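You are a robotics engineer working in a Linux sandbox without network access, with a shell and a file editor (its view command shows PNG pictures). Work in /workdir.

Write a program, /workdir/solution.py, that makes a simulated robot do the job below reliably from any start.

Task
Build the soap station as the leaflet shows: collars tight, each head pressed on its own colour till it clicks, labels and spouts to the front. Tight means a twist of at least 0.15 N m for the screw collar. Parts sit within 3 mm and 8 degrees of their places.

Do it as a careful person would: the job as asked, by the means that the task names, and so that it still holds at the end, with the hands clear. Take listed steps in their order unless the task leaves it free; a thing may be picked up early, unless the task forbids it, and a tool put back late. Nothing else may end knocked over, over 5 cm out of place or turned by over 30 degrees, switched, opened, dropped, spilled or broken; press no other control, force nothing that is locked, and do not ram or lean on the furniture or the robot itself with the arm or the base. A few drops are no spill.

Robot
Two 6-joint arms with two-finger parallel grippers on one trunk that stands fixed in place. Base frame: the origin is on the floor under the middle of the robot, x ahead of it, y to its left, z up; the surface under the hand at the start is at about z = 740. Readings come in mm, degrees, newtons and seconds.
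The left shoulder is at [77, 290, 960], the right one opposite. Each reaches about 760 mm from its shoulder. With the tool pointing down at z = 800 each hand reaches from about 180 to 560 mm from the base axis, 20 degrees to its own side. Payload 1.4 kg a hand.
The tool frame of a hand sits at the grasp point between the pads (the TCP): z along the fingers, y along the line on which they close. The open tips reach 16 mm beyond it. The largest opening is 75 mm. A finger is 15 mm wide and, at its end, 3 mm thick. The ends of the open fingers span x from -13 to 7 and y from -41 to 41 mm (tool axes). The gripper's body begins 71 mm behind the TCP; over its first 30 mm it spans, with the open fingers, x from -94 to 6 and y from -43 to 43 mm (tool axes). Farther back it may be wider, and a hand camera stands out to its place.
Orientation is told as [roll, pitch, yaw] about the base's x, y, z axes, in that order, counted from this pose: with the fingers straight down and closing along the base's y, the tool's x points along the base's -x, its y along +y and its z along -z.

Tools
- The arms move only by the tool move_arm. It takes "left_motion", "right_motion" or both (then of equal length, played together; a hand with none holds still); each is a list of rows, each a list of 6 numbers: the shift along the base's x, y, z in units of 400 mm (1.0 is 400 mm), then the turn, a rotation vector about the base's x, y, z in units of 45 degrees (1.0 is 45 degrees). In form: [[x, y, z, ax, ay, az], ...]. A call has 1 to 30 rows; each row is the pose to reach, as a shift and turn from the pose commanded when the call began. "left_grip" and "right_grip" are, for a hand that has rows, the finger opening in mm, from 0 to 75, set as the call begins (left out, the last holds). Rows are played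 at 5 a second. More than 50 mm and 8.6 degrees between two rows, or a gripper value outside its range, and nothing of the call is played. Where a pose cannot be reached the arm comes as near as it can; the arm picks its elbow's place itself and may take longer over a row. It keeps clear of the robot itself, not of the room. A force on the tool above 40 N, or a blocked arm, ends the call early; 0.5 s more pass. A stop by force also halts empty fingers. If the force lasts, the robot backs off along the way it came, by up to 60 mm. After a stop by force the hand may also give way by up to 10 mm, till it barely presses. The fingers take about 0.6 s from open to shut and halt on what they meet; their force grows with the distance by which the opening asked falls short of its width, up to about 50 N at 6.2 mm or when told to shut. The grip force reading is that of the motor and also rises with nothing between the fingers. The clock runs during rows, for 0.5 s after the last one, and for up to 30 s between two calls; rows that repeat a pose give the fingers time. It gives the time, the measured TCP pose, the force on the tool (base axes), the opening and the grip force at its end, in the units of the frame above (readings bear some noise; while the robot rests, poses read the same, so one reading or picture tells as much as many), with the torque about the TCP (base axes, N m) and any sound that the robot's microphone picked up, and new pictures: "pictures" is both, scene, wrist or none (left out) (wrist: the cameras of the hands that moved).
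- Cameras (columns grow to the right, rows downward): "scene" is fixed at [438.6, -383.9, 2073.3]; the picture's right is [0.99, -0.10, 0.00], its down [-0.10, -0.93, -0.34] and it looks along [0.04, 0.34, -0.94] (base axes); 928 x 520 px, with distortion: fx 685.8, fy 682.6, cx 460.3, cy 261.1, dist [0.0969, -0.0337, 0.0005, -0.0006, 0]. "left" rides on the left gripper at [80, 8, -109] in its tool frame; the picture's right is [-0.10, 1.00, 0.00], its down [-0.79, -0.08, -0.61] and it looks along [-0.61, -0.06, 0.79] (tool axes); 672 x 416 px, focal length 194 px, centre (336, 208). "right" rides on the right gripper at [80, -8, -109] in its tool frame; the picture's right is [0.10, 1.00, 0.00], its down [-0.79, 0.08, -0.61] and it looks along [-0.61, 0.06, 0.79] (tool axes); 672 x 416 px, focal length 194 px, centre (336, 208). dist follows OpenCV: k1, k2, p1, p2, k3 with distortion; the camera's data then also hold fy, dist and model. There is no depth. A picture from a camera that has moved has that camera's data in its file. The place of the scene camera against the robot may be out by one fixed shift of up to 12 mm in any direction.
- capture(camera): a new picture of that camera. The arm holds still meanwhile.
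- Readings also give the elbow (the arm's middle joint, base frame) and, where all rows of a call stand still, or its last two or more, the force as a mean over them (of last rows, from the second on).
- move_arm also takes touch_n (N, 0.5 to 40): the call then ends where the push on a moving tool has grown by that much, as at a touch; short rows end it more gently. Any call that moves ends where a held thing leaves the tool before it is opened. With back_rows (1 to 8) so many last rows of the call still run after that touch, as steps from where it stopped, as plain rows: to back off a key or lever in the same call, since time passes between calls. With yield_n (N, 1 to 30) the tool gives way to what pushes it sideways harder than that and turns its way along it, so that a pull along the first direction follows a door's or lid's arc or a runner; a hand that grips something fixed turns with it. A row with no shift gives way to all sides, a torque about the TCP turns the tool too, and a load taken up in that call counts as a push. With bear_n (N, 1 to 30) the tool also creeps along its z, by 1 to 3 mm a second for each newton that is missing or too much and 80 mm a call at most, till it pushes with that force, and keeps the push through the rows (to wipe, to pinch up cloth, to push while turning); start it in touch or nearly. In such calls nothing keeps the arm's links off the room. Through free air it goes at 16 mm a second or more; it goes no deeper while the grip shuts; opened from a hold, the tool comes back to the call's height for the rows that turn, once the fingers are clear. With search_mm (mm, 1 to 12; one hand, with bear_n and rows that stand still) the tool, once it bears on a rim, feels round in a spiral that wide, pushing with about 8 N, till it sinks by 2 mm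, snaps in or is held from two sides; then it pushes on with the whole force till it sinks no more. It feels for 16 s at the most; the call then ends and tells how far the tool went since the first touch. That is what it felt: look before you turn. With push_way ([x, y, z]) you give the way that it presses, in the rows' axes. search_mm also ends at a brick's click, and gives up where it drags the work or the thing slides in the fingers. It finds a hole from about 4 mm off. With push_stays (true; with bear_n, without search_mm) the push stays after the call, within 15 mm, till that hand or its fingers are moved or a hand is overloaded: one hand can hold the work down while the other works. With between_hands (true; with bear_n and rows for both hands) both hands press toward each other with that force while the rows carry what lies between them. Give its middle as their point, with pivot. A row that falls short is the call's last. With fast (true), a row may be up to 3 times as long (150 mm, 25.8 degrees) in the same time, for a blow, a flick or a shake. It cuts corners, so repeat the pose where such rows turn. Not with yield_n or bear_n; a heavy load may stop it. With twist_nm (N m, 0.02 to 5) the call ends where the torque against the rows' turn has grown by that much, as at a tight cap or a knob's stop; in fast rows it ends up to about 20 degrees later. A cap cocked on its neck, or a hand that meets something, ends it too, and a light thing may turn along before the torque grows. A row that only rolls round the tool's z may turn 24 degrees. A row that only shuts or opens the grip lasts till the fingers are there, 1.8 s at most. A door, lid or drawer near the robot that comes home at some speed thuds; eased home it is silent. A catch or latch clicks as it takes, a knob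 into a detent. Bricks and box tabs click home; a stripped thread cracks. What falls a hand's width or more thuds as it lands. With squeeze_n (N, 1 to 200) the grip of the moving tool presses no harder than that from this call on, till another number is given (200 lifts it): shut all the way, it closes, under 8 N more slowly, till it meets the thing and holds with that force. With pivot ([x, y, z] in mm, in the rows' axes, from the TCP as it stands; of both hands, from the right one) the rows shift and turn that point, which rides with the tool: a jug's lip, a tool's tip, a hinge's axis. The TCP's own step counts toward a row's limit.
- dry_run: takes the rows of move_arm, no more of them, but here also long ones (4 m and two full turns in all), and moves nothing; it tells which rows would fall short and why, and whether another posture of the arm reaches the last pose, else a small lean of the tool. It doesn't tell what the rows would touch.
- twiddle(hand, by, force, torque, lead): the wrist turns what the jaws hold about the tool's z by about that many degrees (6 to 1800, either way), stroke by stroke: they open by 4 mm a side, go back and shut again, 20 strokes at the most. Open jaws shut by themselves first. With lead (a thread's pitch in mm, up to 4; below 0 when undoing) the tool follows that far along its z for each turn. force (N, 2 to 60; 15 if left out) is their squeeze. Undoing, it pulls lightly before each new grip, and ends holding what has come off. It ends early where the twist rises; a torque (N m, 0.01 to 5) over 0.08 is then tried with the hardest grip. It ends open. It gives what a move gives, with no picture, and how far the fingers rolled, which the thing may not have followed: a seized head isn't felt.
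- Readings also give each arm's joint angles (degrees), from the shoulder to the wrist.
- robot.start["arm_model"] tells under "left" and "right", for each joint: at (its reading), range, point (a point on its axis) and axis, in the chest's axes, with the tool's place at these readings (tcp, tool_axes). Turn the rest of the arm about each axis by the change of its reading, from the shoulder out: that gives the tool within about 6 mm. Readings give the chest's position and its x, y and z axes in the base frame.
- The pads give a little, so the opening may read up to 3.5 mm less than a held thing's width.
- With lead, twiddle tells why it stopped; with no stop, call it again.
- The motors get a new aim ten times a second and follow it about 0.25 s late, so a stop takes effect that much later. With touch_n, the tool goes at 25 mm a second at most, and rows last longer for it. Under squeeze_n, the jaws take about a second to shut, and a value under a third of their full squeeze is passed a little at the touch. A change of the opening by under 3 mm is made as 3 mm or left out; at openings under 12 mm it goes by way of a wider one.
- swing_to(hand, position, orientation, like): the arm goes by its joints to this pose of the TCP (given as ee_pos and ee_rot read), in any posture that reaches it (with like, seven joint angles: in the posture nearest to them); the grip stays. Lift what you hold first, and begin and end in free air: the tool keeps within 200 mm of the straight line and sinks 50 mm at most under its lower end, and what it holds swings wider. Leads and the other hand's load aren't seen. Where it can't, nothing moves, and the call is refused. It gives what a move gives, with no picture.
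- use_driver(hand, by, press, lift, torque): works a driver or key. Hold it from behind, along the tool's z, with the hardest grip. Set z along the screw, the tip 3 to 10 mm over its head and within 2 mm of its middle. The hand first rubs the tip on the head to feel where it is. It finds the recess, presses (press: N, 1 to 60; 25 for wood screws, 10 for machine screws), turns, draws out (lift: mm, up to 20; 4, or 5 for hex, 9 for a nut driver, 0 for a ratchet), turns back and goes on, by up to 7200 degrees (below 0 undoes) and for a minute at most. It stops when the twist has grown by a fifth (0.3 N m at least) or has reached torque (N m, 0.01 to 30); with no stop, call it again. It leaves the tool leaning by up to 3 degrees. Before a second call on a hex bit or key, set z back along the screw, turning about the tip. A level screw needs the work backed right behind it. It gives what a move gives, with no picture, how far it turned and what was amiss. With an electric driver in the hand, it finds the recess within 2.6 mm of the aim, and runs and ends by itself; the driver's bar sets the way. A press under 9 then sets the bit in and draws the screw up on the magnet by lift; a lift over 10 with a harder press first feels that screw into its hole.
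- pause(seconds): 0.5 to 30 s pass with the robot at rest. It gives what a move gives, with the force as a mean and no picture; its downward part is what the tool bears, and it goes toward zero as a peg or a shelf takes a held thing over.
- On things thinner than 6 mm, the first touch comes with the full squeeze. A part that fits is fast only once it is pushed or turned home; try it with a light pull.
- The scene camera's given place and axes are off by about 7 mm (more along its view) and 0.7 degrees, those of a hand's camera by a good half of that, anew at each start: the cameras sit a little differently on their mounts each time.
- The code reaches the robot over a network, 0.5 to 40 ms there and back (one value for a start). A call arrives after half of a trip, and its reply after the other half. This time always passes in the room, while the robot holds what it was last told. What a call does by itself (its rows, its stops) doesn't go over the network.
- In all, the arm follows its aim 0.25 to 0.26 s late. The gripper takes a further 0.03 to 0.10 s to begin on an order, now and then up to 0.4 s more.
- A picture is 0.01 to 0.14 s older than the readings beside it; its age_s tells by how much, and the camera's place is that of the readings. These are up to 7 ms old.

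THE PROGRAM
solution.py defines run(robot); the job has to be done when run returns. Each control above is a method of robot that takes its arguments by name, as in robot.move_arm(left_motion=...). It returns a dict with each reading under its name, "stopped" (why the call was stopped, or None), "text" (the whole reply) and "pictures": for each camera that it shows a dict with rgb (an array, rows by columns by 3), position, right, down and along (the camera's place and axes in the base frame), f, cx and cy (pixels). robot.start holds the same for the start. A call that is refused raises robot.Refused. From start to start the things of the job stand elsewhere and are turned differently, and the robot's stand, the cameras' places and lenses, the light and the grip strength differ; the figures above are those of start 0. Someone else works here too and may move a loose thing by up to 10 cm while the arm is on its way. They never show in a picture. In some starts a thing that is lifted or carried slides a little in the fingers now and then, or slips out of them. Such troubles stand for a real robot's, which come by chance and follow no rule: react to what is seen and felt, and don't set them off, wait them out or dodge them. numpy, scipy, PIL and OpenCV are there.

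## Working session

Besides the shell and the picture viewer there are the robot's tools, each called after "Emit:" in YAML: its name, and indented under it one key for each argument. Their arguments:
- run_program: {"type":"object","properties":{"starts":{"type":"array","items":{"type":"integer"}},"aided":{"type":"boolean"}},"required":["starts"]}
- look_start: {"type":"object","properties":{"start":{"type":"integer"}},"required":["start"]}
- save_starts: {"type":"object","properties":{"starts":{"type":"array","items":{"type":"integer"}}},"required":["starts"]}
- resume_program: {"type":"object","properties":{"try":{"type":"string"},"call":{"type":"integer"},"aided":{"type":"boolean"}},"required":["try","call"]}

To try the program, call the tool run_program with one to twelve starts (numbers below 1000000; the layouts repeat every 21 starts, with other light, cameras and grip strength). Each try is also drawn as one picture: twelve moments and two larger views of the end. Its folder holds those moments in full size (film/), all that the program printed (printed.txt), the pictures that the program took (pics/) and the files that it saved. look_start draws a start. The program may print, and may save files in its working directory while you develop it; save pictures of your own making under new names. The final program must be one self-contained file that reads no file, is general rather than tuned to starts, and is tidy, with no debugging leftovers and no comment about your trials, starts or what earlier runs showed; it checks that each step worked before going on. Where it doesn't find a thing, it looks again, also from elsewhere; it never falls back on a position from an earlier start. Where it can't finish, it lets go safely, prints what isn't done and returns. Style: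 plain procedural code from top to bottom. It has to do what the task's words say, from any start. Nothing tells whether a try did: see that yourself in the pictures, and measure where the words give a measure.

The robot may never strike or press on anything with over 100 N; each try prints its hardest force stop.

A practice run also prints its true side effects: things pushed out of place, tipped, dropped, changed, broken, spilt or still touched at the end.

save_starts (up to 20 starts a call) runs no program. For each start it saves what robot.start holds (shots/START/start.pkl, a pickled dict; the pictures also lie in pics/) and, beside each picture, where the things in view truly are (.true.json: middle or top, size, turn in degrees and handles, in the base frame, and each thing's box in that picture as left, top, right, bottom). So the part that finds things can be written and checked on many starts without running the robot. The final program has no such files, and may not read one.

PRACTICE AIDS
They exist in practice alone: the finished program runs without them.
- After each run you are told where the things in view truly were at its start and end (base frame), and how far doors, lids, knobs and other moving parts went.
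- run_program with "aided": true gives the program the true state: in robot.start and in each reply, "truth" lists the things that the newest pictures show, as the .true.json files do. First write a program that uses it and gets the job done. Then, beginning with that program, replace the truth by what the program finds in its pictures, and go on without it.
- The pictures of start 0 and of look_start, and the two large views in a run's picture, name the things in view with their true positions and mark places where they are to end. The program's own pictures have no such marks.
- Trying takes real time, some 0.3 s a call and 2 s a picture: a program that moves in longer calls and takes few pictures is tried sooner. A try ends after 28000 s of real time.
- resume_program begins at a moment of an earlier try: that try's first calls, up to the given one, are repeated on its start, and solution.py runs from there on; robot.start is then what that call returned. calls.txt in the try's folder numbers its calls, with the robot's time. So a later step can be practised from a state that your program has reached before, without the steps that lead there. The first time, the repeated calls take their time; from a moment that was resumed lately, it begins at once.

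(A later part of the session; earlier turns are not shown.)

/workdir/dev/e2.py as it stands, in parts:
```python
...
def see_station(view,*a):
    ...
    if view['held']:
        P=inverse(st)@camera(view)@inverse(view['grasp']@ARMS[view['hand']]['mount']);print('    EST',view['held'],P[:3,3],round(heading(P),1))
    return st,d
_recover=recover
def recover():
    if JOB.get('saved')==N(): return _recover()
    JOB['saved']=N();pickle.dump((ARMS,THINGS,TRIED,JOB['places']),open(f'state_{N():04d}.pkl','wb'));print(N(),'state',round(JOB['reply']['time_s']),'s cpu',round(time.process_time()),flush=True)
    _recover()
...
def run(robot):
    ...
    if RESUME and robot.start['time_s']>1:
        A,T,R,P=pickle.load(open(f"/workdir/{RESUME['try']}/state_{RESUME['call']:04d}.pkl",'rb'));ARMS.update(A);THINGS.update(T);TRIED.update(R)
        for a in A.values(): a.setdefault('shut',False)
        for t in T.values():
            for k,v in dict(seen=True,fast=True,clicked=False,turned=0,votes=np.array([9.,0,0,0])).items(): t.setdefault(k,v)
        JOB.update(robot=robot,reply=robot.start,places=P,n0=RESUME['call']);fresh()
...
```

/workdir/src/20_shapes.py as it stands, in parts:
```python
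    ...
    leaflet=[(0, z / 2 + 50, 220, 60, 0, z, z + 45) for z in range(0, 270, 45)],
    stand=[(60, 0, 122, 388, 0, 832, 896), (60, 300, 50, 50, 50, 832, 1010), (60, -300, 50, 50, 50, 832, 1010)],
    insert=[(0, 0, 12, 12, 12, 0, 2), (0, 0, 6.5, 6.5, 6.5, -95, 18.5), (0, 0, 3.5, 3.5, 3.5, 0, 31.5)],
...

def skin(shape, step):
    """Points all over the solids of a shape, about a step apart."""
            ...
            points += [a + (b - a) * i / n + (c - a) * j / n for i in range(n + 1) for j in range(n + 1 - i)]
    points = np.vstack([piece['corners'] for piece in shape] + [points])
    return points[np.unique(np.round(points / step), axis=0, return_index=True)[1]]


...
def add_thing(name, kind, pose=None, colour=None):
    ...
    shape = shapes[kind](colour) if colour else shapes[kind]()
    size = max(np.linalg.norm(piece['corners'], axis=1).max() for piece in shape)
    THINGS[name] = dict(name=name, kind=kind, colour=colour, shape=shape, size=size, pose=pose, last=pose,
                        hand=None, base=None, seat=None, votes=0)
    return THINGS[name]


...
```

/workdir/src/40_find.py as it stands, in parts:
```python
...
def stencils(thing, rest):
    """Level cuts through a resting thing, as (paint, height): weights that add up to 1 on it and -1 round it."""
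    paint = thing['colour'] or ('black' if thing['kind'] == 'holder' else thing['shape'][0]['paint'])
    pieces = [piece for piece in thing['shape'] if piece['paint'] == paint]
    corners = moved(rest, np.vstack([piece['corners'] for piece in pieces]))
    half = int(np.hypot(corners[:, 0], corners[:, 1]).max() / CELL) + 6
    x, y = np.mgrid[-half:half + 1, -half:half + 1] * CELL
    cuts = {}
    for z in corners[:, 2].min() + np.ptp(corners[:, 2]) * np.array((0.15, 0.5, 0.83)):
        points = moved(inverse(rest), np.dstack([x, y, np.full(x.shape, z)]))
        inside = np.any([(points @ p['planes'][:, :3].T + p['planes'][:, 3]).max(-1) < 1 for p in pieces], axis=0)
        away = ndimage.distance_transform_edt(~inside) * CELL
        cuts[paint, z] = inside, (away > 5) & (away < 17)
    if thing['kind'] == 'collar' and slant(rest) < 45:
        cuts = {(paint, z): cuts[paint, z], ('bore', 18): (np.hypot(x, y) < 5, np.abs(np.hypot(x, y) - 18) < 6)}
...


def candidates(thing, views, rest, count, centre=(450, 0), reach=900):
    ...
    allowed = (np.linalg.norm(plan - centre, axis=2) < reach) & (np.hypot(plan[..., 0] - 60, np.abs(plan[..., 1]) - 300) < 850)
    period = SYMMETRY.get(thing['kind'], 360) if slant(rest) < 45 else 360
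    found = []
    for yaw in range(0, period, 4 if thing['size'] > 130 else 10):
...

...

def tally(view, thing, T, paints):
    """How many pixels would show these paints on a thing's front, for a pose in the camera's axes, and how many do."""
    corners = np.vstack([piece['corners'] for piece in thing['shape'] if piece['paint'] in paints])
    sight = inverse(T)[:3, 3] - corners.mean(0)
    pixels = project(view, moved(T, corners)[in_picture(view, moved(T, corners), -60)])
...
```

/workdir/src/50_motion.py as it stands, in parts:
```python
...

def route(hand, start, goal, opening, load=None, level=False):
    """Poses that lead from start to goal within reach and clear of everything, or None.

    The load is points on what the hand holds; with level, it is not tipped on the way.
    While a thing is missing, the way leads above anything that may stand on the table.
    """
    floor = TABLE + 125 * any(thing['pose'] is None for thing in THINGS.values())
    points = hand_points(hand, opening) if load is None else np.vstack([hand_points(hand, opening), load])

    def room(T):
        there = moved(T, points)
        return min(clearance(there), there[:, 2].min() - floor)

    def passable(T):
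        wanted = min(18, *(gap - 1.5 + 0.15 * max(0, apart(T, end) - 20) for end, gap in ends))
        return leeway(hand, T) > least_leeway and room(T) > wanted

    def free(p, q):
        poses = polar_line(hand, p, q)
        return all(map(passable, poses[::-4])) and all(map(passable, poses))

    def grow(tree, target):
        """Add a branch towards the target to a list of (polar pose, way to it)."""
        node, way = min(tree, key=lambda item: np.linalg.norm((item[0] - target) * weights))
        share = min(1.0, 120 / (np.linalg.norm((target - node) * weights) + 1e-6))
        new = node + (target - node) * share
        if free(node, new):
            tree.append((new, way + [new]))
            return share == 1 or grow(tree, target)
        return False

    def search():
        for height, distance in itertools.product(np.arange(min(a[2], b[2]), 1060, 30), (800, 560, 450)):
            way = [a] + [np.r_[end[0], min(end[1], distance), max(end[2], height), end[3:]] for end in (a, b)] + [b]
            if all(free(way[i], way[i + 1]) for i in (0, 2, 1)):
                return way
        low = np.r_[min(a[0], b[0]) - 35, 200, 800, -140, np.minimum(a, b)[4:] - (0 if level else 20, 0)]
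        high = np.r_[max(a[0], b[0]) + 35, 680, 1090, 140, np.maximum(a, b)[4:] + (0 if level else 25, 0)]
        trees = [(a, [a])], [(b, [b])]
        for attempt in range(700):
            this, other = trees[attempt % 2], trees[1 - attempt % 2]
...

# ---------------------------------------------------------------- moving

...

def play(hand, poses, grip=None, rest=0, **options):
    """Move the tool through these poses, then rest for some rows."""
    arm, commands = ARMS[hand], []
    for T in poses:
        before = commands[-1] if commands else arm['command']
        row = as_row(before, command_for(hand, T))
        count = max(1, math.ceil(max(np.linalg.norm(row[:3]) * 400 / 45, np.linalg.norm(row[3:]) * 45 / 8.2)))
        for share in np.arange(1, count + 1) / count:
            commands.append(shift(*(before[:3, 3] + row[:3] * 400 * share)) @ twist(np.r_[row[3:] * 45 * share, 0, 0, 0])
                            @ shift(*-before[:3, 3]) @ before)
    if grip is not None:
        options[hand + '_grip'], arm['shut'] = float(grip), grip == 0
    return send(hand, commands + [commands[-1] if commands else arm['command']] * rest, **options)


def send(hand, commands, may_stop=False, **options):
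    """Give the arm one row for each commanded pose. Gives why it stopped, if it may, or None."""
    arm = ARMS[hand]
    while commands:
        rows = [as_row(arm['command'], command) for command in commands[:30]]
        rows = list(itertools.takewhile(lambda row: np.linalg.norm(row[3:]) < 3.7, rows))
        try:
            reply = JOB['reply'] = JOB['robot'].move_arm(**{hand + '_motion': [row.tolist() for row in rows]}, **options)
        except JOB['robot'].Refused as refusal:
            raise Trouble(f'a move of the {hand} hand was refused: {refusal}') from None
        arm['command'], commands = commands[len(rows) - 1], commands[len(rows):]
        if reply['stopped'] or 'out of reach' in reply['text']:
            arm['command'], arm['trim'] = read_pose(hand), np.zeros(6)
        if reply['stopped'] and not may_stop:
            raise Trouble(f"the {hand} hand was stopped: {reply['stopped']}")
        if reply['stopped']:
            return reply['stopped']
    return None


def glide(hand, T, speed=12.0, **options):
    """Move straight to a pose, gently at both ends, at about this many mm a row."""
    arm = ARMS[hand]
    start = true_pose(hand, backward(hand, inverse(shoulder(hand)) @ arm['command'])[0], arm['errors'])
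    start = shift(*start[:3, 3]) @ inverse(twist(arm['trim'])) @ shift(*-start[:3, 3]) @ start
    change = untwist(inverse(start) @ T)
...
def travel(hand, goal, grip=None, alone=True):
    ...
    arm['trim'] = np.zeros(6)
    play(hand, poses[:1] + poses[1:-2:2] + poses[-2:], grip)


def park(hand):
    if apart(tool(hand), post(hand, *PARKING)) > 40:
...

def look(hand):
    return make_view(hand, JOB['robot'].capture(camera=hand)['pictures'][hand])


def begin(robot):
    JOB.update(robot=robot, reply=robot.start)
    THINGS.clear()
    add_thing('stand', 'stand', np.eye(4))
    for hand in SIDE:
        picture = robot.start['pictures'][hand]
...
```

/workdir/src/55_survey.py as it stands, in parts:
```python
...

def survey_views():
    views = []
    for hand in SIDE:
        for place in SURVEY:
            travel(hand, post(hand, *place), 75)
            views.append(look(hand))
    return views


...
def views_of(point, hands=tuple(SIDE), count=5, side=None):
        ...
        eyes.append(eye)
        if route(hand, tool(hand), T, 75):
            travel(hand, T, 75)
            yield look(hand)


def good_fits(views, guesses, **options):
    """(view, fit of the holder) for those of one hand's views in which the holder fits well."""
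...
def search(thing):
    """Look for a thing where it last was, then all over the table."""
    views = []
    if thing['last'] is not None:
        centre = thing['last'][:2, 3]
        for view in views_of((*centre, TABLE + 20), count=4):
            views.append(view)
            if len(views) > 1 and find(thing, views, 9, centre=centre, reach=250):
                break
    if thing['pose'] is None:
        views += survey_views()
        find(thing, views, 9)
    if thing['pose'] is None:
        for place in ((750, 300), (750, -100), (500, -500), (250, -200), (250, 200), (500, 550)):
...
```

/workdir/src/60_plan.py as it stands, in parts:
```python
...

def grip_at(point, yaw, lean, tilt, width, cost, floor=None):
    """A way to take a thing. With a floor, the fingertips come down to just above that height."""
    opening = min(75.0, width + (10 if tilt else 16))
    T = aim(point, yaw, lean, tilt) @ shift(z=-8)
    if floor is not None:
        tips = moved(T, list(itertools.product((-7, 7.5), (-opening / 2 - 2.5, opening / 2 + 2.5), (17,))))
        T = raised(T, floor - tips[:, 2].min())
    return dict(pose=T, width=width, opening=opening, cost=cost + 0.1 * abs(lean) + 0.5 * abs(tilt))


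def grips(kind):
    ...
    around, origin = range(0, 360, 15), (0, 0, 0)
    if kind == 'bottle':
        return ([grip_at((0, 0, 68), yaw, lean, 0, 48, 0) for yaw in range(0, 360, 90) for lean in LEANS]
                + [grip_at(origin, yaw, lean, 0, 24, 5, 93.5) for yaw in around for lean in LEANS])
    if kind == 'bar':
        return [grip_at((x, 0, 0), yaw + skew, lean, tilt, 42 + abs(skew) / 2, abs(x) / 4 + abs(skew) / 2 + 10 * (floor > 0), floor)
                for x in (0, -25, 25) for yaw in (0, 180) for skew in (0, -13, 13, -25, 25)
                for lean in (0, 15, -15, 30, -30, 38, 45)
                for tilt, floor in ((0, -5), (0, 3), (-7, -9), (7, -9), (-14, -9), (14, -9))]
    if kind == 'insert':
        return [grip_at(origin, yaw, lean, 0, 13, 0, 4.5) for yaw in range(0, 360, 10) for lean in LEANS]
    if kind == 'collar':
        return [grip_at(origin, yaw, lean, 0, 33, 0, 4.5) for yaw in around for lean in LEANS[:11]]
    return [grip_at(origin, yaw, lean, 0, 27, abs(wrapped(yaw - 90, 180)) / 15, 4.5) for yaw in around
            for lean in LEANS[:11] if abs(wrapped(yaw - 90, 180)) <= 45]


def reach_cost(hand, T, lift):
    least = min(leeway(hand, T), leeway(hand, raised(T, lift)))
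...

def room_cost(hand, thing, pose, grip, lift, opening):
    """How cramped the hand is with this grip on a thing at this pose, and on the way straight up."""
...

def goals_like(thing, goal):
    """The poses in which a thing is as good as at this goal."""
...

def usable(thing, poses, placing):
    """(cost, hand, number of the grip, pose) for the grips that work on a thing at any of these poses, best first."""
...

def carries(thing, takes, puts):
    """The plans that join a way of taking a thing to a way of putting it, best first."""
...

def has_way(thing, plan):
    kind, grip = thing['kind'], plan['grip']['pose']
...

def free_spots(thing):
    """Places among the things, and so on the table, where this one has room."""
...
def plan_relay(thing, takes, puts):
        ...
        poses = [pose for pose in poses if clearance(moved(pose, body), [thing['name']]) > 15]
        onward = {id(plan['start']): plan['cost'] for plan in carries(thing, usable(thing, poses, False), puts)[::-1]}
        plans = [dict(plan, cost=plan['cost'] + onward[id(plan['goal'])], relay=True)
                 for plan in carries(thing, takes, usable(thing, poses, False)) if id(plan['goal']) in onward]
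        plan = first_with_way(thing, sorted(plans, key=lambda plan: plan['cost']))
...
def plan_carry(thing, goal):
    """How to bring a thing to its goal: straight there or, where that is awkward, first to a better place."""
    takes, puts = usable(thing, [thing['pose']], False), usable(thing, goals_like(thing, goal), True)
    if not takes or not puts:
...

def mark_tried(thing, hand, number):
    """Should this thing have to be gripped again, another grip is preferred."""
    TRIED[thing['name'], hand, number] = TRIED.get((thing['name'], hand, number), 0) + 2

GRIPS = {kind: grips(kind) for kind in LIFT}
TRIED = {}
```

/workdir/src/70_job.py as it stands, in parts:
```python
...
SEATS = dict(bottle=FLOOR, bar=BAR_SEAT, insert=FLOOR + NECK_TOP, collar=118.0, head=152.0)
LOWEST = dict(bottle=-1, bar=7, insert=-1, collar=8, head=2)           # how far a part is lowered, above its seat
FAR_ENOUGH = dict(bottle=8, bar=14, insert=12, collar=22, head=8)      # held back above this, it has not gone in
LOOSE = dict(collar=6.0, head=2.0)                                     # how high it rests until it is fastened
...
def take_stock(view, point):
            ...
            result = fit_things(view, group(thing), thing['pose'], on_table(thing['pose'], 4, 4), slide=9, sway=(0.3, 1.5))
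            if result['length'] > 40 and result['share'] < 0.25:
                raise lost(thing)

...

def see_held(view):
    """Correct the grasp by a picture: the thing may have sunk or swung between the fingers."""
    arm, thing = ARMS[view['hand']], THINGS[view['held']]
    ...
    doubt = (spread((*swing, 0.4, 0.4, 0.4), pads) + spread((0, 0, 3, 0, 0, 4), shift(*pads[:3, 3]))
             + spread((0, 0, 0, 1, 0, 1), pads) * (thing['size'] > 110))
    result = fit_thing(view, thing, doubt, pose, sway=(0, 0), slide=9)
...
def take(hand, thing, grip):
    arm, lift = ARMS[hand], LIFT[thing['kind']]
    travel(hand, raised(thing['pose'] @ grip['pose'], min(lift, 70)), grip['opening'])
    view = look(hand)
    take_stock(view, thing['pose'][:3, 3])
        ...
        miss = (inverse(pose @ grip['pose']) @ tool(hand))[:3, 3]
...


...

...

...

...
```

```bash
cd /workdir && cp -r src tmp/src_v2 && python - <<'E'
import re
def sub(f,a,b):
    s=open(f).read();assert s.count(a)==1,(f,a,s.count(a));open(f,'w').write(s.replace(a,b))
# shapes
f='src/20_shapes.py'
sub(f,"stand=[(60, 0, 122, 388, 0, 832, 896),","stand=[(55, 0, 122, 430, 0, 812, 900),")
sub(f,"hand=None, base=None, seat=None, votes=0)","hand=None, base=None, seat=None, votes=0, tried=[])")
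# find
f='src/40_find.py'
sub(f,'''    paint = thing['colour'] or ('black' if thing['kind'] == 'holder' else thing['shape'][0]['paint'])
    pieces = [piece for piece in thing['shape'] if piece['paint'] == paint]
    corners = moved(rest, np.vstack([piece['corners'] for piece in pieces]))
    half = int(np.hypot(corners[:, 0], corners[:, 1]).max() / CELL) + 6
    x, y = np.mgrid[-half:half + 1, -half:half + 1] * CELL
    cuts = {}
    for z in corners[:, 2].min() + np.ptp(corners[:, 2]) * np.array((0.15, 0.5, 0.83)):
        points = moved(inverse(rest), np.dstack([x, y, np.full(x.shape, z)]))
        inside = np.any([(points @ p['planes'][:, :3].T + p['planes'][:, 3]).max(-1) < 1 for p in pieces], axis=0)
        away = ndimage.distance_transform_edt(~inside) * CELL
        cuts[paint, z] = inside, (away > 5) & (away < 17)
''','''    half = int(np.linalg.norm(moved(rest, corners_of(thing['shape']))[:, :2], axis=1).max() / CELL) + 6
    x, y = np.mgrid[-half:half + 1, -half:half + 1] * CELL
    cuts = {}
    for member, seat in (item for item in group(thing) if item[0] is thing or item[0]['kind'] == 'bottle'):
        paint = member['colour'] or ('black' if member['kind'] == 'holder' else member['shape'][0]['paint'])
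        pieces = [piece for piece in member['shape'] if piece['paint'] == paint]
        heights = moved(rest @ seat, corners_of(pieces))[:, 2]
        for z in heights.min() + np.ptp(heights) * np.array((0.15, 0.5, 0.83)):
            points = moved(inverse(rest @ seat), np.dstack([x, y, np.full(x.shape, z)]))
            inside = np.any([(points @ p['planes'][:, :3].T + p['planes'][:, 3]).max(-1) < 1 for p in pieces], axis=0)
            away = ndimage.distance_transform_edt(~inside) * CELL
            cuts[paint, z] = inside, (away > 5) & (away < 17)
''')
sub(f,"    period = SYMMETRY.get(thing['kind'], 360) if slant(rest) < 45 else 360\n","    period = SYMMETRY.get(thing['kind'], 360) if slant(rest) < 45 and len(cuts) <= 3 else 360\n")
sub(f,"    corners = np.vstack([piece['corners'] for piece in thing['shape'] if piece['paint'] in paints])\n","    corners = corners_of(piece for piece in thing['shape'] if piece['paint'] in paints)\n")
sub(f,'''def tally(view''','''def looks_bare(view, thing):
    """Whether a view shows mostly table where a thing should be."""
    T = inverse(camera(view)) @ thing['pose']
    points = moved(T, skin(thing['shape'], 9))
    pixels = project(view, points[in_picture(view, points)])
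    hit = cast(rays(view, pixels), [(T, piece) for piece in thing['shape']] + surroundings(view, [thing['name']]))[1]
    own = (hit >= 0) & (hit < len(thing['shape']))
    return own.any() and sample(painted(view, 'table'), pixels[None, own]).mean() > 0.4


def tally(view''')
f='src/20_shapes.py'
sub(f,'''def skin(shape, step):''','''def corners_of(shape):
    return np.vstack([piece['corners'] for piece in shape])


def skin(shape, step):''')
sub(f,"    points = np.vstack([piece['corners'] for piece in shape] + [points])\n","    points = np.vstack([corners_of(shape), points])\n")
sub(f,"    size = max(np.linalg.norm(piece['corners'], axis=1).max() for piece in shape)\n","    size = np.linalg.norm(corners_of(shape), axis=1).max()\n")
# motion
f='src/50_motion.py'
s=open(f).read();a=s.index('def route(');b=s.index('# ---------------------------------------------------------------- moving')
s=s[:a]+'''def route(hand, start, goal, opening, load=None, level=False):
    """Poses that lead from start to goal within reach and clear of everything, or None.

    The load is points on what the hand holds; with level, it is not tipped on the way.
    Where it can, the way leads high, above anything that may have been put on the table unseen.
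    """
    points = hand_points(hand, opening) if load is None else np.vstack([hand_points(hand, opening), load])

    def room(T):
        """The clearance at a pose, and the height above the table."""
        there = moved(T, points)
        return min(clearance(there), there[:, 2].min() - TABLE), there[:, 2].min() - TABLE

    def passable(T, high):
        wanted = min(18, *(gap - 1.5 + 0.15 * max(0, apart(T, end) - 20) for end, gap, _ in ends))
        floor = min(130 * high, *(low - 2 + max(0, math.dist(T[:2, 3], end[:2, 3]) - 15) for end, _, low in ends))
        return leeway(hand, T) > least_leeway and np.greater(room(T), (wanted, floor)).all()

    def free(p, q, high=False):
        poses = polar_line(hand, p, q)
        return all(passable(T, high) for T in poses[::-4] + poses)

    def over(high):
        """A way up, across and down again."""
        for height, distance in itertools.product(np.arange(min(a[2], b[2]), 1060, 30), (800, 560, 450)):
            way = [a] + [np.r_[end[0], min(end[1], distance), max(end[2], height), end[3:]] for end in (a, b)] + [b]
            if all(free(way[i], way[i + 1], high) for i in (1, 0, 2)):
                return way
        return None

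    def grow(tree, target):
        """Add a branch towards the target to a list of (polar pose, way to it)."""
        node, way = min(tree, key=lambda item: np.linalg.norm((item[0] - target) * weights))
        share = min(1.0, 120 / (np.linalg.norm((target - node) * weights) + 1e-6))
        new = node + (target - node) * share
        if free(node, new):
            tree.append((new, way + [new]))
            return share == 1 or grow(tree, target)
        return False

    def roundabout():
        """A way found by growing trees from both ends until they meet."""
        low = np.r_[min(a[0], b[0]) - 35, 200, 800, -140, np.minimum(a, b)[4:] - (0 if level else 20, 0)]
        top = np.r_[max(a[0], b[0]) + 35, 680, 1090, 140, np.maximum(a, b)[4:] + (0 if level else 25, 0)]
        trees, chance = ([(a, [a])], [(b, [b])]), np.random.default_rng(0)
        for attempt in range(700):
            this, other = trees[attempt % 2], trees[1 - attempt % 2]
            size = len(this)
            target = chance.uniform(low, top)
            if attempt % 3 == 0:
                target = this[0][0] + (target - this[0][0]) * chance.random(6) / 2
            grow(this, np.minimum(target, (np.inf,) * 4 + (86, np.inf)))
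            if len(this) > size and grow(other, this[-1][0]):
                return trees[0][-1][1] + trees[1][-1][1][-2::-1]
        return None

    ends = [(start, *room(start)), (goal, *room(goal))]
    least_leeway = min(2, leeway(hand, start) - 1, leeway(hand, goal) - 1)
    a, b, weights = as_polar(hand, start), as_polar(hand, goal), np.array([7, 1, 1, 2, 3.5, 3.5])
    high_way = [a, b] if free(a, b, True) else over(True)
    way = high_way or over(False) or roundabout()
    if way is None:
        return None
    poses, at = [], 0
    while at < len(way) - 1:
        to = next(i for i in range(len(way) - 1, at, -1) if i == at + 1 or free(way[at], way[i], bool(high_way)))
        poses, at = poses + polar_line(hand, way[at], way[to]), to
    return poses


'''+s[b:]
a=s.index('def play(');b=s.index('def glide(')
s=s[:a]+'''def play(hand, poses, grip=None, rest=0, **options):
    """Move the tool through these poses, then rest for some rows."""
    commands = [command_for(hand, T) for T in poses]
    if grip is not None:
        options[hand + '_grip'], ARMS[hand]['shut'] = float(grip), grip == 0
    return send(hand, commands + (commands[-1:] or [ARMS[hand]['command']]) * rest, **options)


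def in_steps(commands):
    """The poses after the first, with more between them where a step is too long for one row."""
    steps = []
    for before, command in zip(commands, commands[1:]):
        row = as_row(before, command)
        count = max(1, math.ceil(max(np.linalg.norm(row[:3]) * 400 / 45, np.linalg.norm(row[3:]) * 45 / 8.2)))
        steps += [shift(*(before[:3, 3] + row[:3] * 400 * share)) @ twist(np.r_[row[3:] * 45 * share, 0, 0, 0])
                  @ shift(*-before[:3, 3]) @ before for share in np.arange(1, count + 1) / count]
    return steps


def send(hand, commands, may_stop=False, **options):
    """Give the arm rows for these commanded poses. Gives why it stopped, if it may, or None."""
    arm = ARMS[hand]
    while commands:
        commands = in_steps([arm['command']] + commands)
        rows = [as_row(arm['command'], command) for command in commands[:30]]
        rows = list(itertools.takewhile(lambda row: np.linalg.norm(row[3:]) < 3.7, rows))
        try:
            reply = JOB['reply'] = JOB['robot'].move_arm(**{hand + '_motion': [row.tolist() for row in rows]}, **options)
        except JOB['robot'].Refused as refusal:
            raise Trouble(f'a move of the {hand} hand was refused: {refusal}') from None
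        arm['command'], commands = commands[len(rows) - 1], commands[len(rows):]
        if reply['stopped'] or 'out of reach' in reply['text']:
            arm['command'], arm['trim'] = read_pose(hand), np.zeros(6)
        if reply['stopped'] and not may_stop:
            raise Trouble(f"the {hand} hand was stopped: {reply['stopped']}")
        if reply['stopped']:
            return reply['stopped']
    return None


def meets_body(hand, poses):
    """Ask the robot whether its own body is in the way of these poses, which lead on from where the tool is."""
    some = poses[::-math.ceil(len(poses) / 30)][::-1]
    rows = [as_row(ARMS[hand]['command'], command_for(hand, T)).tolist() for T in some]
    try:
        return "robot's body" in JOB['robot'].dry_run(**{hand + '_motion': rows})['text']
    except JOB['robot'].Refused:
        return False


'''+s[b:]
open(f,'w').write(s)
sub(f,'''    play(hand, poses[:1] + poses[1:-2:2] + poses[-2:], grip)
''','''    play(hand, poses[:1] + poses[1:-2:2] + poses[-2:], grip)
    if apart(tool(hand), goal) > 30:
        raise Trouble(f'the {hand} hand does not get to its place')
''')
sub(f,'''def look(hand):
    return make_view(hand, JOB['robot'].capture(camera=hand)['pictures'][hand])
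''','''def look(hand):
    return make_view(hand, JOB['robot'].capture(camera=hand)['pictures'][hand])


def in_sight(hand, T, point):
    """Whether a point is within the camera's picture with the tool at this pose."""
    view = make_view(hand, JOB['robot'].start['pictures'][hand])
    return in_picture(view, moved(inverse(T @ ARMS[hand]['mount']), point))
''')
# survey
f='src/55_survey.py'
sub(f,'''def survey_views():
    views = []
    for hand in SIDE:
        for place in SURVEY:
            travel(hand, post(hand, *place), 75)
            views.append(look(hand))
    return views
''','''def views_from(places):
    """A view from each of these (hand, tool pose) that there is a way to."""
    for hand, T in places:
        if route(hand, tool(hand), T, 75):
            travel(hand, T, 75)
            yield look(hand)


def survey_views():
    return list(views_from((hand, post(hand, *place)) for hand in SIDE for place in SURVEY))
''')
sub(f,'''        if route(hand, tool(hand), T, 75):
            travel(hand, T, 75)
            yield look(hand)


def good_fits''','''        yield from views_from([(hand, T)])


def good_fits''')
sub(f,'''    """Look for a thing where it last was, then all over the table."""
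    views = []
    if thing['last'] is not None:
        centre = thing['last'][:2, 3]
        for view in views_of((*centre, TABLE + 20), count=4):
            views.append(view)
            if len(views) > 1 and find(thing, views, 9, centre=centre, reach=250):
                break
    if thing['pose'] is None:
        views += survey_views()
        find(thing, views, 9)
''','''    """Look for a thing round where it last was, then all over the table."""
    views = survey_views()
    if thing['last'] is not None:
        views += views_of((*thing['last'][:2, 3], TABLE + 20), count=3)
        find(thing, views, 9, centre=thing['last'][:2, 3], reach=250)
    if thing['pose'] is None:
        find(thing, views, 9)
''')
# plan
f='src/60_plan.py'
sub(f,'''def grip_at(point, yaw, lean, tilt, width, cost, floor=None):
    """A way to take a thing. With a floor, the fingertips come down to just above that height."""
    opening = min(75.0, width + (10 if tilt else 16))
    T = aim(point, yaw, lean, tilt) @ shift(z=-8)
    if floor is not None:
        tips = moved(T, list(itertools.product((-7, 7.5), (-opening / 2 - 2.5, opening / 2 + 2.5), (17,))))
        T = raised(T, floor - tips[:, 2].min())
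    return dict(pose=T, width=width, opening=opening, cost=cost + 0.1 * abs(lean) + 0.5 * abs(tilt))
''','''def grip_at(point, yaw, lean, width, cost=0.0, floor=None, skew=0):
    """A way to take a thing: the tool's pose on it before the fingers shut, and once they hold it.

    With a floor, the fingertips come down to that height. Fingers that shut askew turn the thing square to them.
    """
    T = aim(point, yaw, lean) @ shift(z=-8)
    if floor is not None:
        T = raised(T, floor - moved(T, [(-7, 0, 17), (7.5, 0, 17)])[:, 2].min())
    return dict(pose=shift(*point) @ turn('z', skew) @ inverse(shift(*point)) @ T, held=T, width=width, skew=skew,
                opening=min(75.0, width + 16 + abs(skew) * 0.6), cost=cost + 0.1 * abs(lean) + 0.5 * abs(skew))
''')
s=open(f).read();a=s.index("    if kind == 'bottle':");b=s.index('def reach_cost')
s=s[:a]+'''    if kind == 'bottle':
        return ([grip_at((0, 0, 68), yaw, lean, 48) for yaw in range(0, 360, 90) for lean in LEANS]
                + [grip_at(origin, yaw, lean, 24, 5, 93.5) for yaw in around for lean in LEANS])
    if kind == 'bar':
        return [grip_at((x, 0, 0), yaw, lean, 42, abs(x) / 4 + 10 * (floor > 0), floor, skew)
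                for x in (0, -25, 25, -45, 45) for yaw in (0, 180) for skew in (0, -10, 10, -18, 18, -26, 26)
                for lean in (0, 15, -15, 30, -30, 38, 45, 50) for floor in (-5, 3)]
    if kind == 'insert':
        return [grip_at(origin, yaw, lean, 13, 0, 4.5) for yaw in range(0, 360, 10) for lean in LEANS]
    if kind == 'collar':
        return [grip_at(origin, yaw, lean, 33, 0, 4.5) for yaw in around for lean in LEANS[:11]]
    return [grip_at(origin, yaw, lean, 27, abs(wrapped(yaw - 90, 180)) / 15, 4.5) for yaw in around
            for lean in LEANS[:11] if abs(wrapped(yaw - 90, 180)) <= 45]


'''+s[b:]
a=s.index('def room_cost');b=s.index('def goals_like')
s=s[:a]+'''def room_cost(hand, thing, pose, grasp, lift, opening):
    """How cramped the hand is on a thing at this pose, and on the way straight up."""
    points = moved(pose @ grasp, hand_points(hand, opening))
    palm = points[:len(PALM_SKINS[hand])]
    least = min(palm[:, 2].min() - TABLE - 5, *(clearance(points + (0, 0, up), [thing['name']]) for up in (0, lift / 2, lift)))
    if least < 2.5 or points[:, 2].min() < TABLE + 2.5 or gap_to(points, pose, BULK[thing['kind']]) < 1.5:
        return math.inf
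    return 0.15 * max(0, 12 - least) ** 2


def grip_cost(hand, thing, pose, grip, use):
    """How awkward a grip is to 'take', to 'leave' or to 'fit' a thing at this pose; infinite if it can't be used."""
    kind = thing['kind']
    low, high = (SHORT[kind], HOVER[kind]) if use == 'fit' else (0, LIFT[kind])
    grasp, opening = (grip['pose'], grip['opening']) if use == 'take' else (grip['held'], grip['width'] + 10)
    cost = reach_cost(hand, raised(pose @ grasp, low), high - low)
    if cost < math.inf:
        cost += room_cost(hand, thing, raised(pose, low), grasp, high - low, opening)
    if cost < math.inf and use == 'take' and grip['skew']:
        turned = moved(pose @ grasp @ inverse(grip['held']), skin(thing['shape'], 9))
        cost += math.inf if clearance(turned, [thing['name'], 'rest']) < 8 else 0
    return cost


'''+s[b:]
a=s.index('def usable');b=s.index('def carries')
s=s[:a]+'''def usable(thing, poses, use):
    """(cost, hand, number of the grip, pose) for the grips that work on a thing at any of these poses, best first.

    A grip that is like one tried before counts as worse.
    """
    found, costs = [], {}
    for hand, (number, grip), pose in itertools.product(SIDE, enumerate(GRIPS[thing['kind']]), poses):
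        T = pose @ grip['pose' if use == 'take' else 'held']
        key = hand, grip['width'], (np.round(T, 3) + 0.0).tobytes()
        if key not in costs:
            costs[key] = grip_cost(hand, thing, pose, grip, use) + 4 * sum(
                hand == other and np.linalg.norm(untwist(inverse(T) @ tried)[:3]) < 25 for other, tried in thing['tried'])
        if costs[key] < math.inf:
            found.append((costs[key] + grip['cost'] / 2, hand, number, pose))
    return sorted(found, key=lambda item: item[0])


'''+s[b:]
a=s.index('def has_way');b=s.index('def free_spots')
s=s[:a]+'''def can_approach(hand, thing, T, opening):
    """Whether there is a way to a tool pose on a thing. Near the robot's own body, the robot is asked."""
    way = route(hand, tool(hand), raised(T, LIFT[thing['kind']]), opening)
    near = gap_to(moved(T, hand_points(hand, opening)), np.eye(4), BULK['stand']) < 60
    return way is not None and not (near and meets_body(hand, way + [T]))


def has_way(thing, plan):
    hand, kind, grip = plan['hand'], thing['kind'], plan['grip']
    T = plan['start'] @ grip['pose']
    if not can_approach(hand, thing, T, grip['opening']):
        return False
    thing['hand'] = hand
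    way = route(hand, raised(T, LIFT[kind]), raised(plan['goal'] @ grip['held'], HOVER[kind]),
                grip['width'], moved(inverse(grip['held']), skin(thing['shape'], 9)), kind in ('bottle', 'bar'))
    thing['hand'] = None
    return way is not None


def first_with_way(thing, plans):
    """The first of these plans that can be carried out, trying each tool pose once and only so many."""
    failed = []
    for plan in plans:
        T = plan['start'] @ plan['grip']['pose']
        if len(failed) < 12 and not any(np.allclose(T, other, atol=0.01) for other in failed):
            if has_way(thing, plan):
                return plan
            failed.append(T)
    return None


'''+s[b:]
s=s.replace('''        onward = {id(plan['start']): plan['cost'] for plan in carries(thing, usable(thing, poses, False), puts)[::-1]}''','''        onward = {id(plan['start']): plan['cost'] for plan in carries(thing, usable(thing, poses, 'take'), puts)[::-1]}''')
s=s.replace("carries(thing, takes, usable(thing, poses, False))","carries(thing, takes, usable(thing, poses, 'leave'))")
s=s.replace("usable(thing, [thing['pose']], False), usable(thing, goals_like(thing, goal), True)","usable(thing, [thing['pose']], 'take'), usable(thing, goals_like(thing, goal), 'fit')")
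a=s.index('def mark_tried');s=s[:a]+"GRIPS = {kind: grips(kind) for kind in LIFT}\n"
open(f,'w').write(s)
# job
f='src/70_job.py'
sub(f,"LOWEST = dict(bottle=-1, bar=7, insert=-1, collar=8, head=2) ","LOWEST = dict(bottle=-1, bar=7, insert=-1, collar=8, head=0) ")
sub(f,"collar=22, head=8) ","collar=22, head=5) ")
sub(f,"result['share'] < 0.25:\n                raise lost","result['share'] < 0.25 and looks_bare(view, thing):\n                raise lost")
sub(f,'''def see_held(view):
    """Correct the grasp by a picture: the thing may have sunk or swung between the fingers."""''','''def see_held(view, slack=1):
    """Correct the grasp by a picture: the thing may have sunk or swung between the fingers, a big one also shifted."""''')
sub(f,"spread((0, 0, 0, 1, 0, 1), pads) * (thing['size'] > 110))","spread((0, 0, 0, slack, 0, slack), pads) * (thing['size'] > 110))")
sub(f,'''    arm, lift = ARMS[hand], LIFT[thing['kind']]
    travel(hand, raised(thing['pose'] @ grip['pose'], min(lift, 70)), grip['opening'])''','''    arm, lift = ARMS[hand], LIFT[thing['kind']]
    thing['tried'].append((hand, thing['pose'] @ grip['pose']))
    travel(hand, raised(thing['pose'] @ grip['pose'], min(lift, 70)), grip['opening'])''')
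sub(f,'''        if np.abs(miss).max() < 2.5:
            break
    shut(hand, thing, grip, SQUEEZE[thing['kind']])
    grasp = inverse(pose) @ tool(hand)
    arm.update(held=thing['name'], grasp=grasp @ shift(y=-(inverse(grip['pose']) @ grasp)[1, 3]))
    thing.update(hand=hand, pose=pose)
    glide(hand, raised(pose @ grasp, lift))
    if not holds(hand):
        raise Trouble(f"the {thing['name']} slipped out")
    see_held(look(hand))
''','''        if np.abs(miss).max() < 2.5:
            break
    if np.abs(miss).max() > 6:
        glide(hand, raised(tool(hand), 35))
        raise Trouble(f"the fingers do not get to the {thing['name']}")
    shut(hand, thing, grip, SQUEEZE[thing['kind']])
    miss = inverse(pose @ grip['pose']) @ tool(hand)
    arm.update(held=thing['name'], grasp=grip['held'] @ miss @ shift(y=-miss[1, 3]))
    thing.update(hand=hand, pose=pose @ grip['pose'] @ inverse(grip['held']))
    glide(hand, raised(tool(hand), lift))
    if not holds(hand):
        raise Trouble(f"the {thing['name']} slipped out")
    see_held(look(hand), 4 if grip['skew'] else 1)
''')
sub(f,'''        result = fit_things(view, group(holder), station, doubt)
        return result['pose'], result['doubt']
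    for sway, slide in (((0.5, 2.5), 6), ((1.5, 6), 21)):
        result = fit_things(view, group(holder), holder['pose'], spread(np.full(6, 0.01)), sway=sway, slide=slide)
        if result['share'] > 0.27:
''','''        result = fit_things(view, group(holder), station, doubt, sway=(0.2, 1.2))
        return result['pose'], result['doubt']
    for sway, slide in (((0.5, 2.5), 6), ((1.5, 6), 21)):
        result = fit_things(view, group(holder), holder['pose'], spread(np.full(6, 0.01)), sway=sway, slide=slide)
        if result['share'] > 0.25 or result['length'] < 25:
''')
s=open(f).read();a=s.index('def line_up');b=s.index('def put(')
s=s[:a]+'''def viewpoints(hand, goal):
    """From where a seat is looked at, as shifts of the held part from its goal; the last is straight above it.

    The bar hides the holder unless it is held aside, and a hand that leans far has to draw back to see it.
    """
    arm = ARMS[hand]
    kind, T = THINGS[arm['held']]['kind'], goal @ arm['grasp']
    if kind == 'bar':
        return [shift(*goal[:3, 1] * aside) @ shift(z=height) for aside, height in ((-40, 42), (40, 42), (0, 35))
                if not aside or leeway(hand, shift(*goal[:3, 1] * aside) @ raised(T, height)) > 2]
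    if kind != 'insert':
        return [shift(z=HOVER[kind])]
    points, first = np.vstack([hand_points(hand, 13), load_points(hand)]), shift(z=HOVER[kind])
    for back in range(30, 151, 30):
        farther = shift(*-T[:2, 2] * back, HOVER[kind] + 5)
        if in_sight(hand, first @ T, moved(goal, (0, 0, -12))) or leeway(hand, farther @ T) < 3:
            break
        first = farther if clearance(moved(farther @ T, points)) > 8 else first
    return [first, shift(z=45)]


def line_up(hand, seat):
    """Bring the held part over its seat by what the camera shows. Gives the pose that it is to have."""
    arm = ARMS[hand]
    kind = THINGS[arm['held']]['kind']
    station, doubt, goal = None, None, THINGS['holder']['pose'] @ seat
    for offset in viewpoints(hand, goal):
        if station is None:
            travel(hand, offset @ goal @ arm['grasp'])
        else:
            glide(hand, raised(goal @ arm['grasp'], HOVER[kind]))
            glide(hand, offset @ goal @ arm['grasp'])
        view = look(hand)
        see_held(view)
        station, doubt = see_station(view, station, doubt)
        goal = station @ seat if kind == 'bar' else see_place(view, station, seat)
    glide(hand, offset @ goal @ arm['grasp'])
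    return goal


'''+s[b:]
open(f,'w').write(s)
sub(f,'''    for x, y in ((0, 0), (0, 0), (2, 0), (-2, 0), (0, 2), (0, -2)):
        goal = line_up(hand, seat) @ shift(x, y)
''','''    for ahead, aside in ((0, 0), (2, 0), (-2, 0), (0, 0), (0, 2), (0, -2)):
        goal = line_up(hand, seat)
        goal = shift(*moved(turn('z', heading(goal @ arm['grasp'] @ DOWN)), (ahead, aside, 0))) @ goal
''')
sub(f,"clicked=False, turned=0)","clicked=False, turned=0, tried=[])")
sub(f,"grip_at((0, 0, 0), yaw, lean, 0, 33, 0, 4.5)","grip_at((0, 0, 0), yaw, lean, 33, 0, 4.5)")
sub(f,"usable(thing, [thing['pose']], False)","usable(thing, [thing['pose']], 'take')")
sub(f,'''    mark_tried(thing, hand, number)
''','''    thing['tried'].append((hand, thing['pose'] @ grip['pose']))
''')
sub(f,'''    mark_tried(thing, plan['hand'], plan['number'])
''','')
# dev
f='dev/e2.py'
s=open(f).read()
s=s.replace("pickle.dump((ARMS,THINGS,TRIED,JOB['places'])","pickle.dump((ARMS,THINGS,{},JOB['places'])").replace(";TRIED.update(R)","")
s=s.replace("dict(seen=True,fast=True,clicked=False,turned=0,votes","dict(tried=[],seen=True,fast=True,clicked=False,turned=0,votes")
s=s.replace('''print('    EST',view['held'],P[:3,3],round(heading(P),1))''','''msg=''
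        th=THINGS[view['held']];t=truth_of(TN[th['kind']],tool(view['hand'])[:3,3]) if 'H' in JOB else None
        if t:
            c=corners_of(th['shape']);e=moved(P,(c.min(0)+c.max(0))/2)-moved(inverse(JOB['H']),t['centre'])
            a=heading(inverse(st)@tool(view['hand'])@DOWN);msg=f"ERR {th['kind']} {moved(turn('z',-a),e)} lean {as_polar(view['hand'],tool(view['hand']))[4]:.0f}"
        print('    EST',view['held'],P[:3,3],round(heading(P),1),msg)''')
s=s.replace("_recover=recover","""_see_held=see_held
def see_held(view,*a):
    _see_held(view,*a)
    print('    HELD z',round((tool(view['hand'])@inverse(view['grasp']))[2,3]-740,1))
_recover=recover""")
open(f,'w').write(s)
E
python build.py dev/aid.py dev/e1.py dev/e2.py; grep -n "thing\['pose'\] is None for\|mark_tried\|TRIED\|release_opening\|number'\]" src/*.py; head -20 tmp/sv.py
```

```text
exec(open('/workdir/dev/off.py').read());VERBOSE[0]=False
import glob,lay
RUNS=sorted(glob.glob('/workdir/runs/022_*'))
def opened(run):
    C=load(run);begin(types.SimpleNamespace(start=C[0][3]))
    views=[view_at(C,n,c[2]['camera']) for n,c in enumerate(C) if c[1]=='capture' and c[2]['camera']!='scene']
    s=int(run.split('start')[1]);ts=[]
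    for t in C[0][3].get('truth',[])+lay.things(s%21):
        if not any(u['name']==t['name'] and np.linalg.norm(np.subtract(u['centre'],t['centre']))<8 for u in ts): ts.append(t)
    return C,views,ts
def true_poses(ts):
    keep=dict(THINGS);THINGS.clear();from_truth(ts);out=dict(THINGS);THINGS.clear();THINGS.update(keep);return out
def calibrated(run,things=True):
    C,views,ts=opened(run);L,R,T=pickle.load(open('/workdir/tmp/cal22.pkl','rb'))[run]
    ARMS['left'].update(L);ARMS['right'].update(R)
    if 'block' not in T:
        P=[T[f'insert {i}'][2] for i in (1,2,3)];d=max((a[:2,3]-b[:2,3] for a in P for b in P),key=np.linalg.norm)
        T['block']=('block',None,shift(*np.mean([p[:2,3] for p in P],0),740)@turn('z',math.degrees(math.atan2(d[1],d[0]))))
    for n,(k,c,p) in T.items():
        if things or n=='holder': add_thing(n,k,p,c)
```

```bash
cd /workdir && ls && wc -l src/*.py
```

```text
build.py
dev
pics
runs
shots
solution.py
src
start0
tmp
  187 src/10_poses.py
  197 src/20_shapes.py
  263 src/30_fit.py
  195 src/40_find.py
  287 src/50_motion.py
  143 src/55_survey.py
  182 src/60_plan.py
  433 src/70_job.py
 1887 total
```

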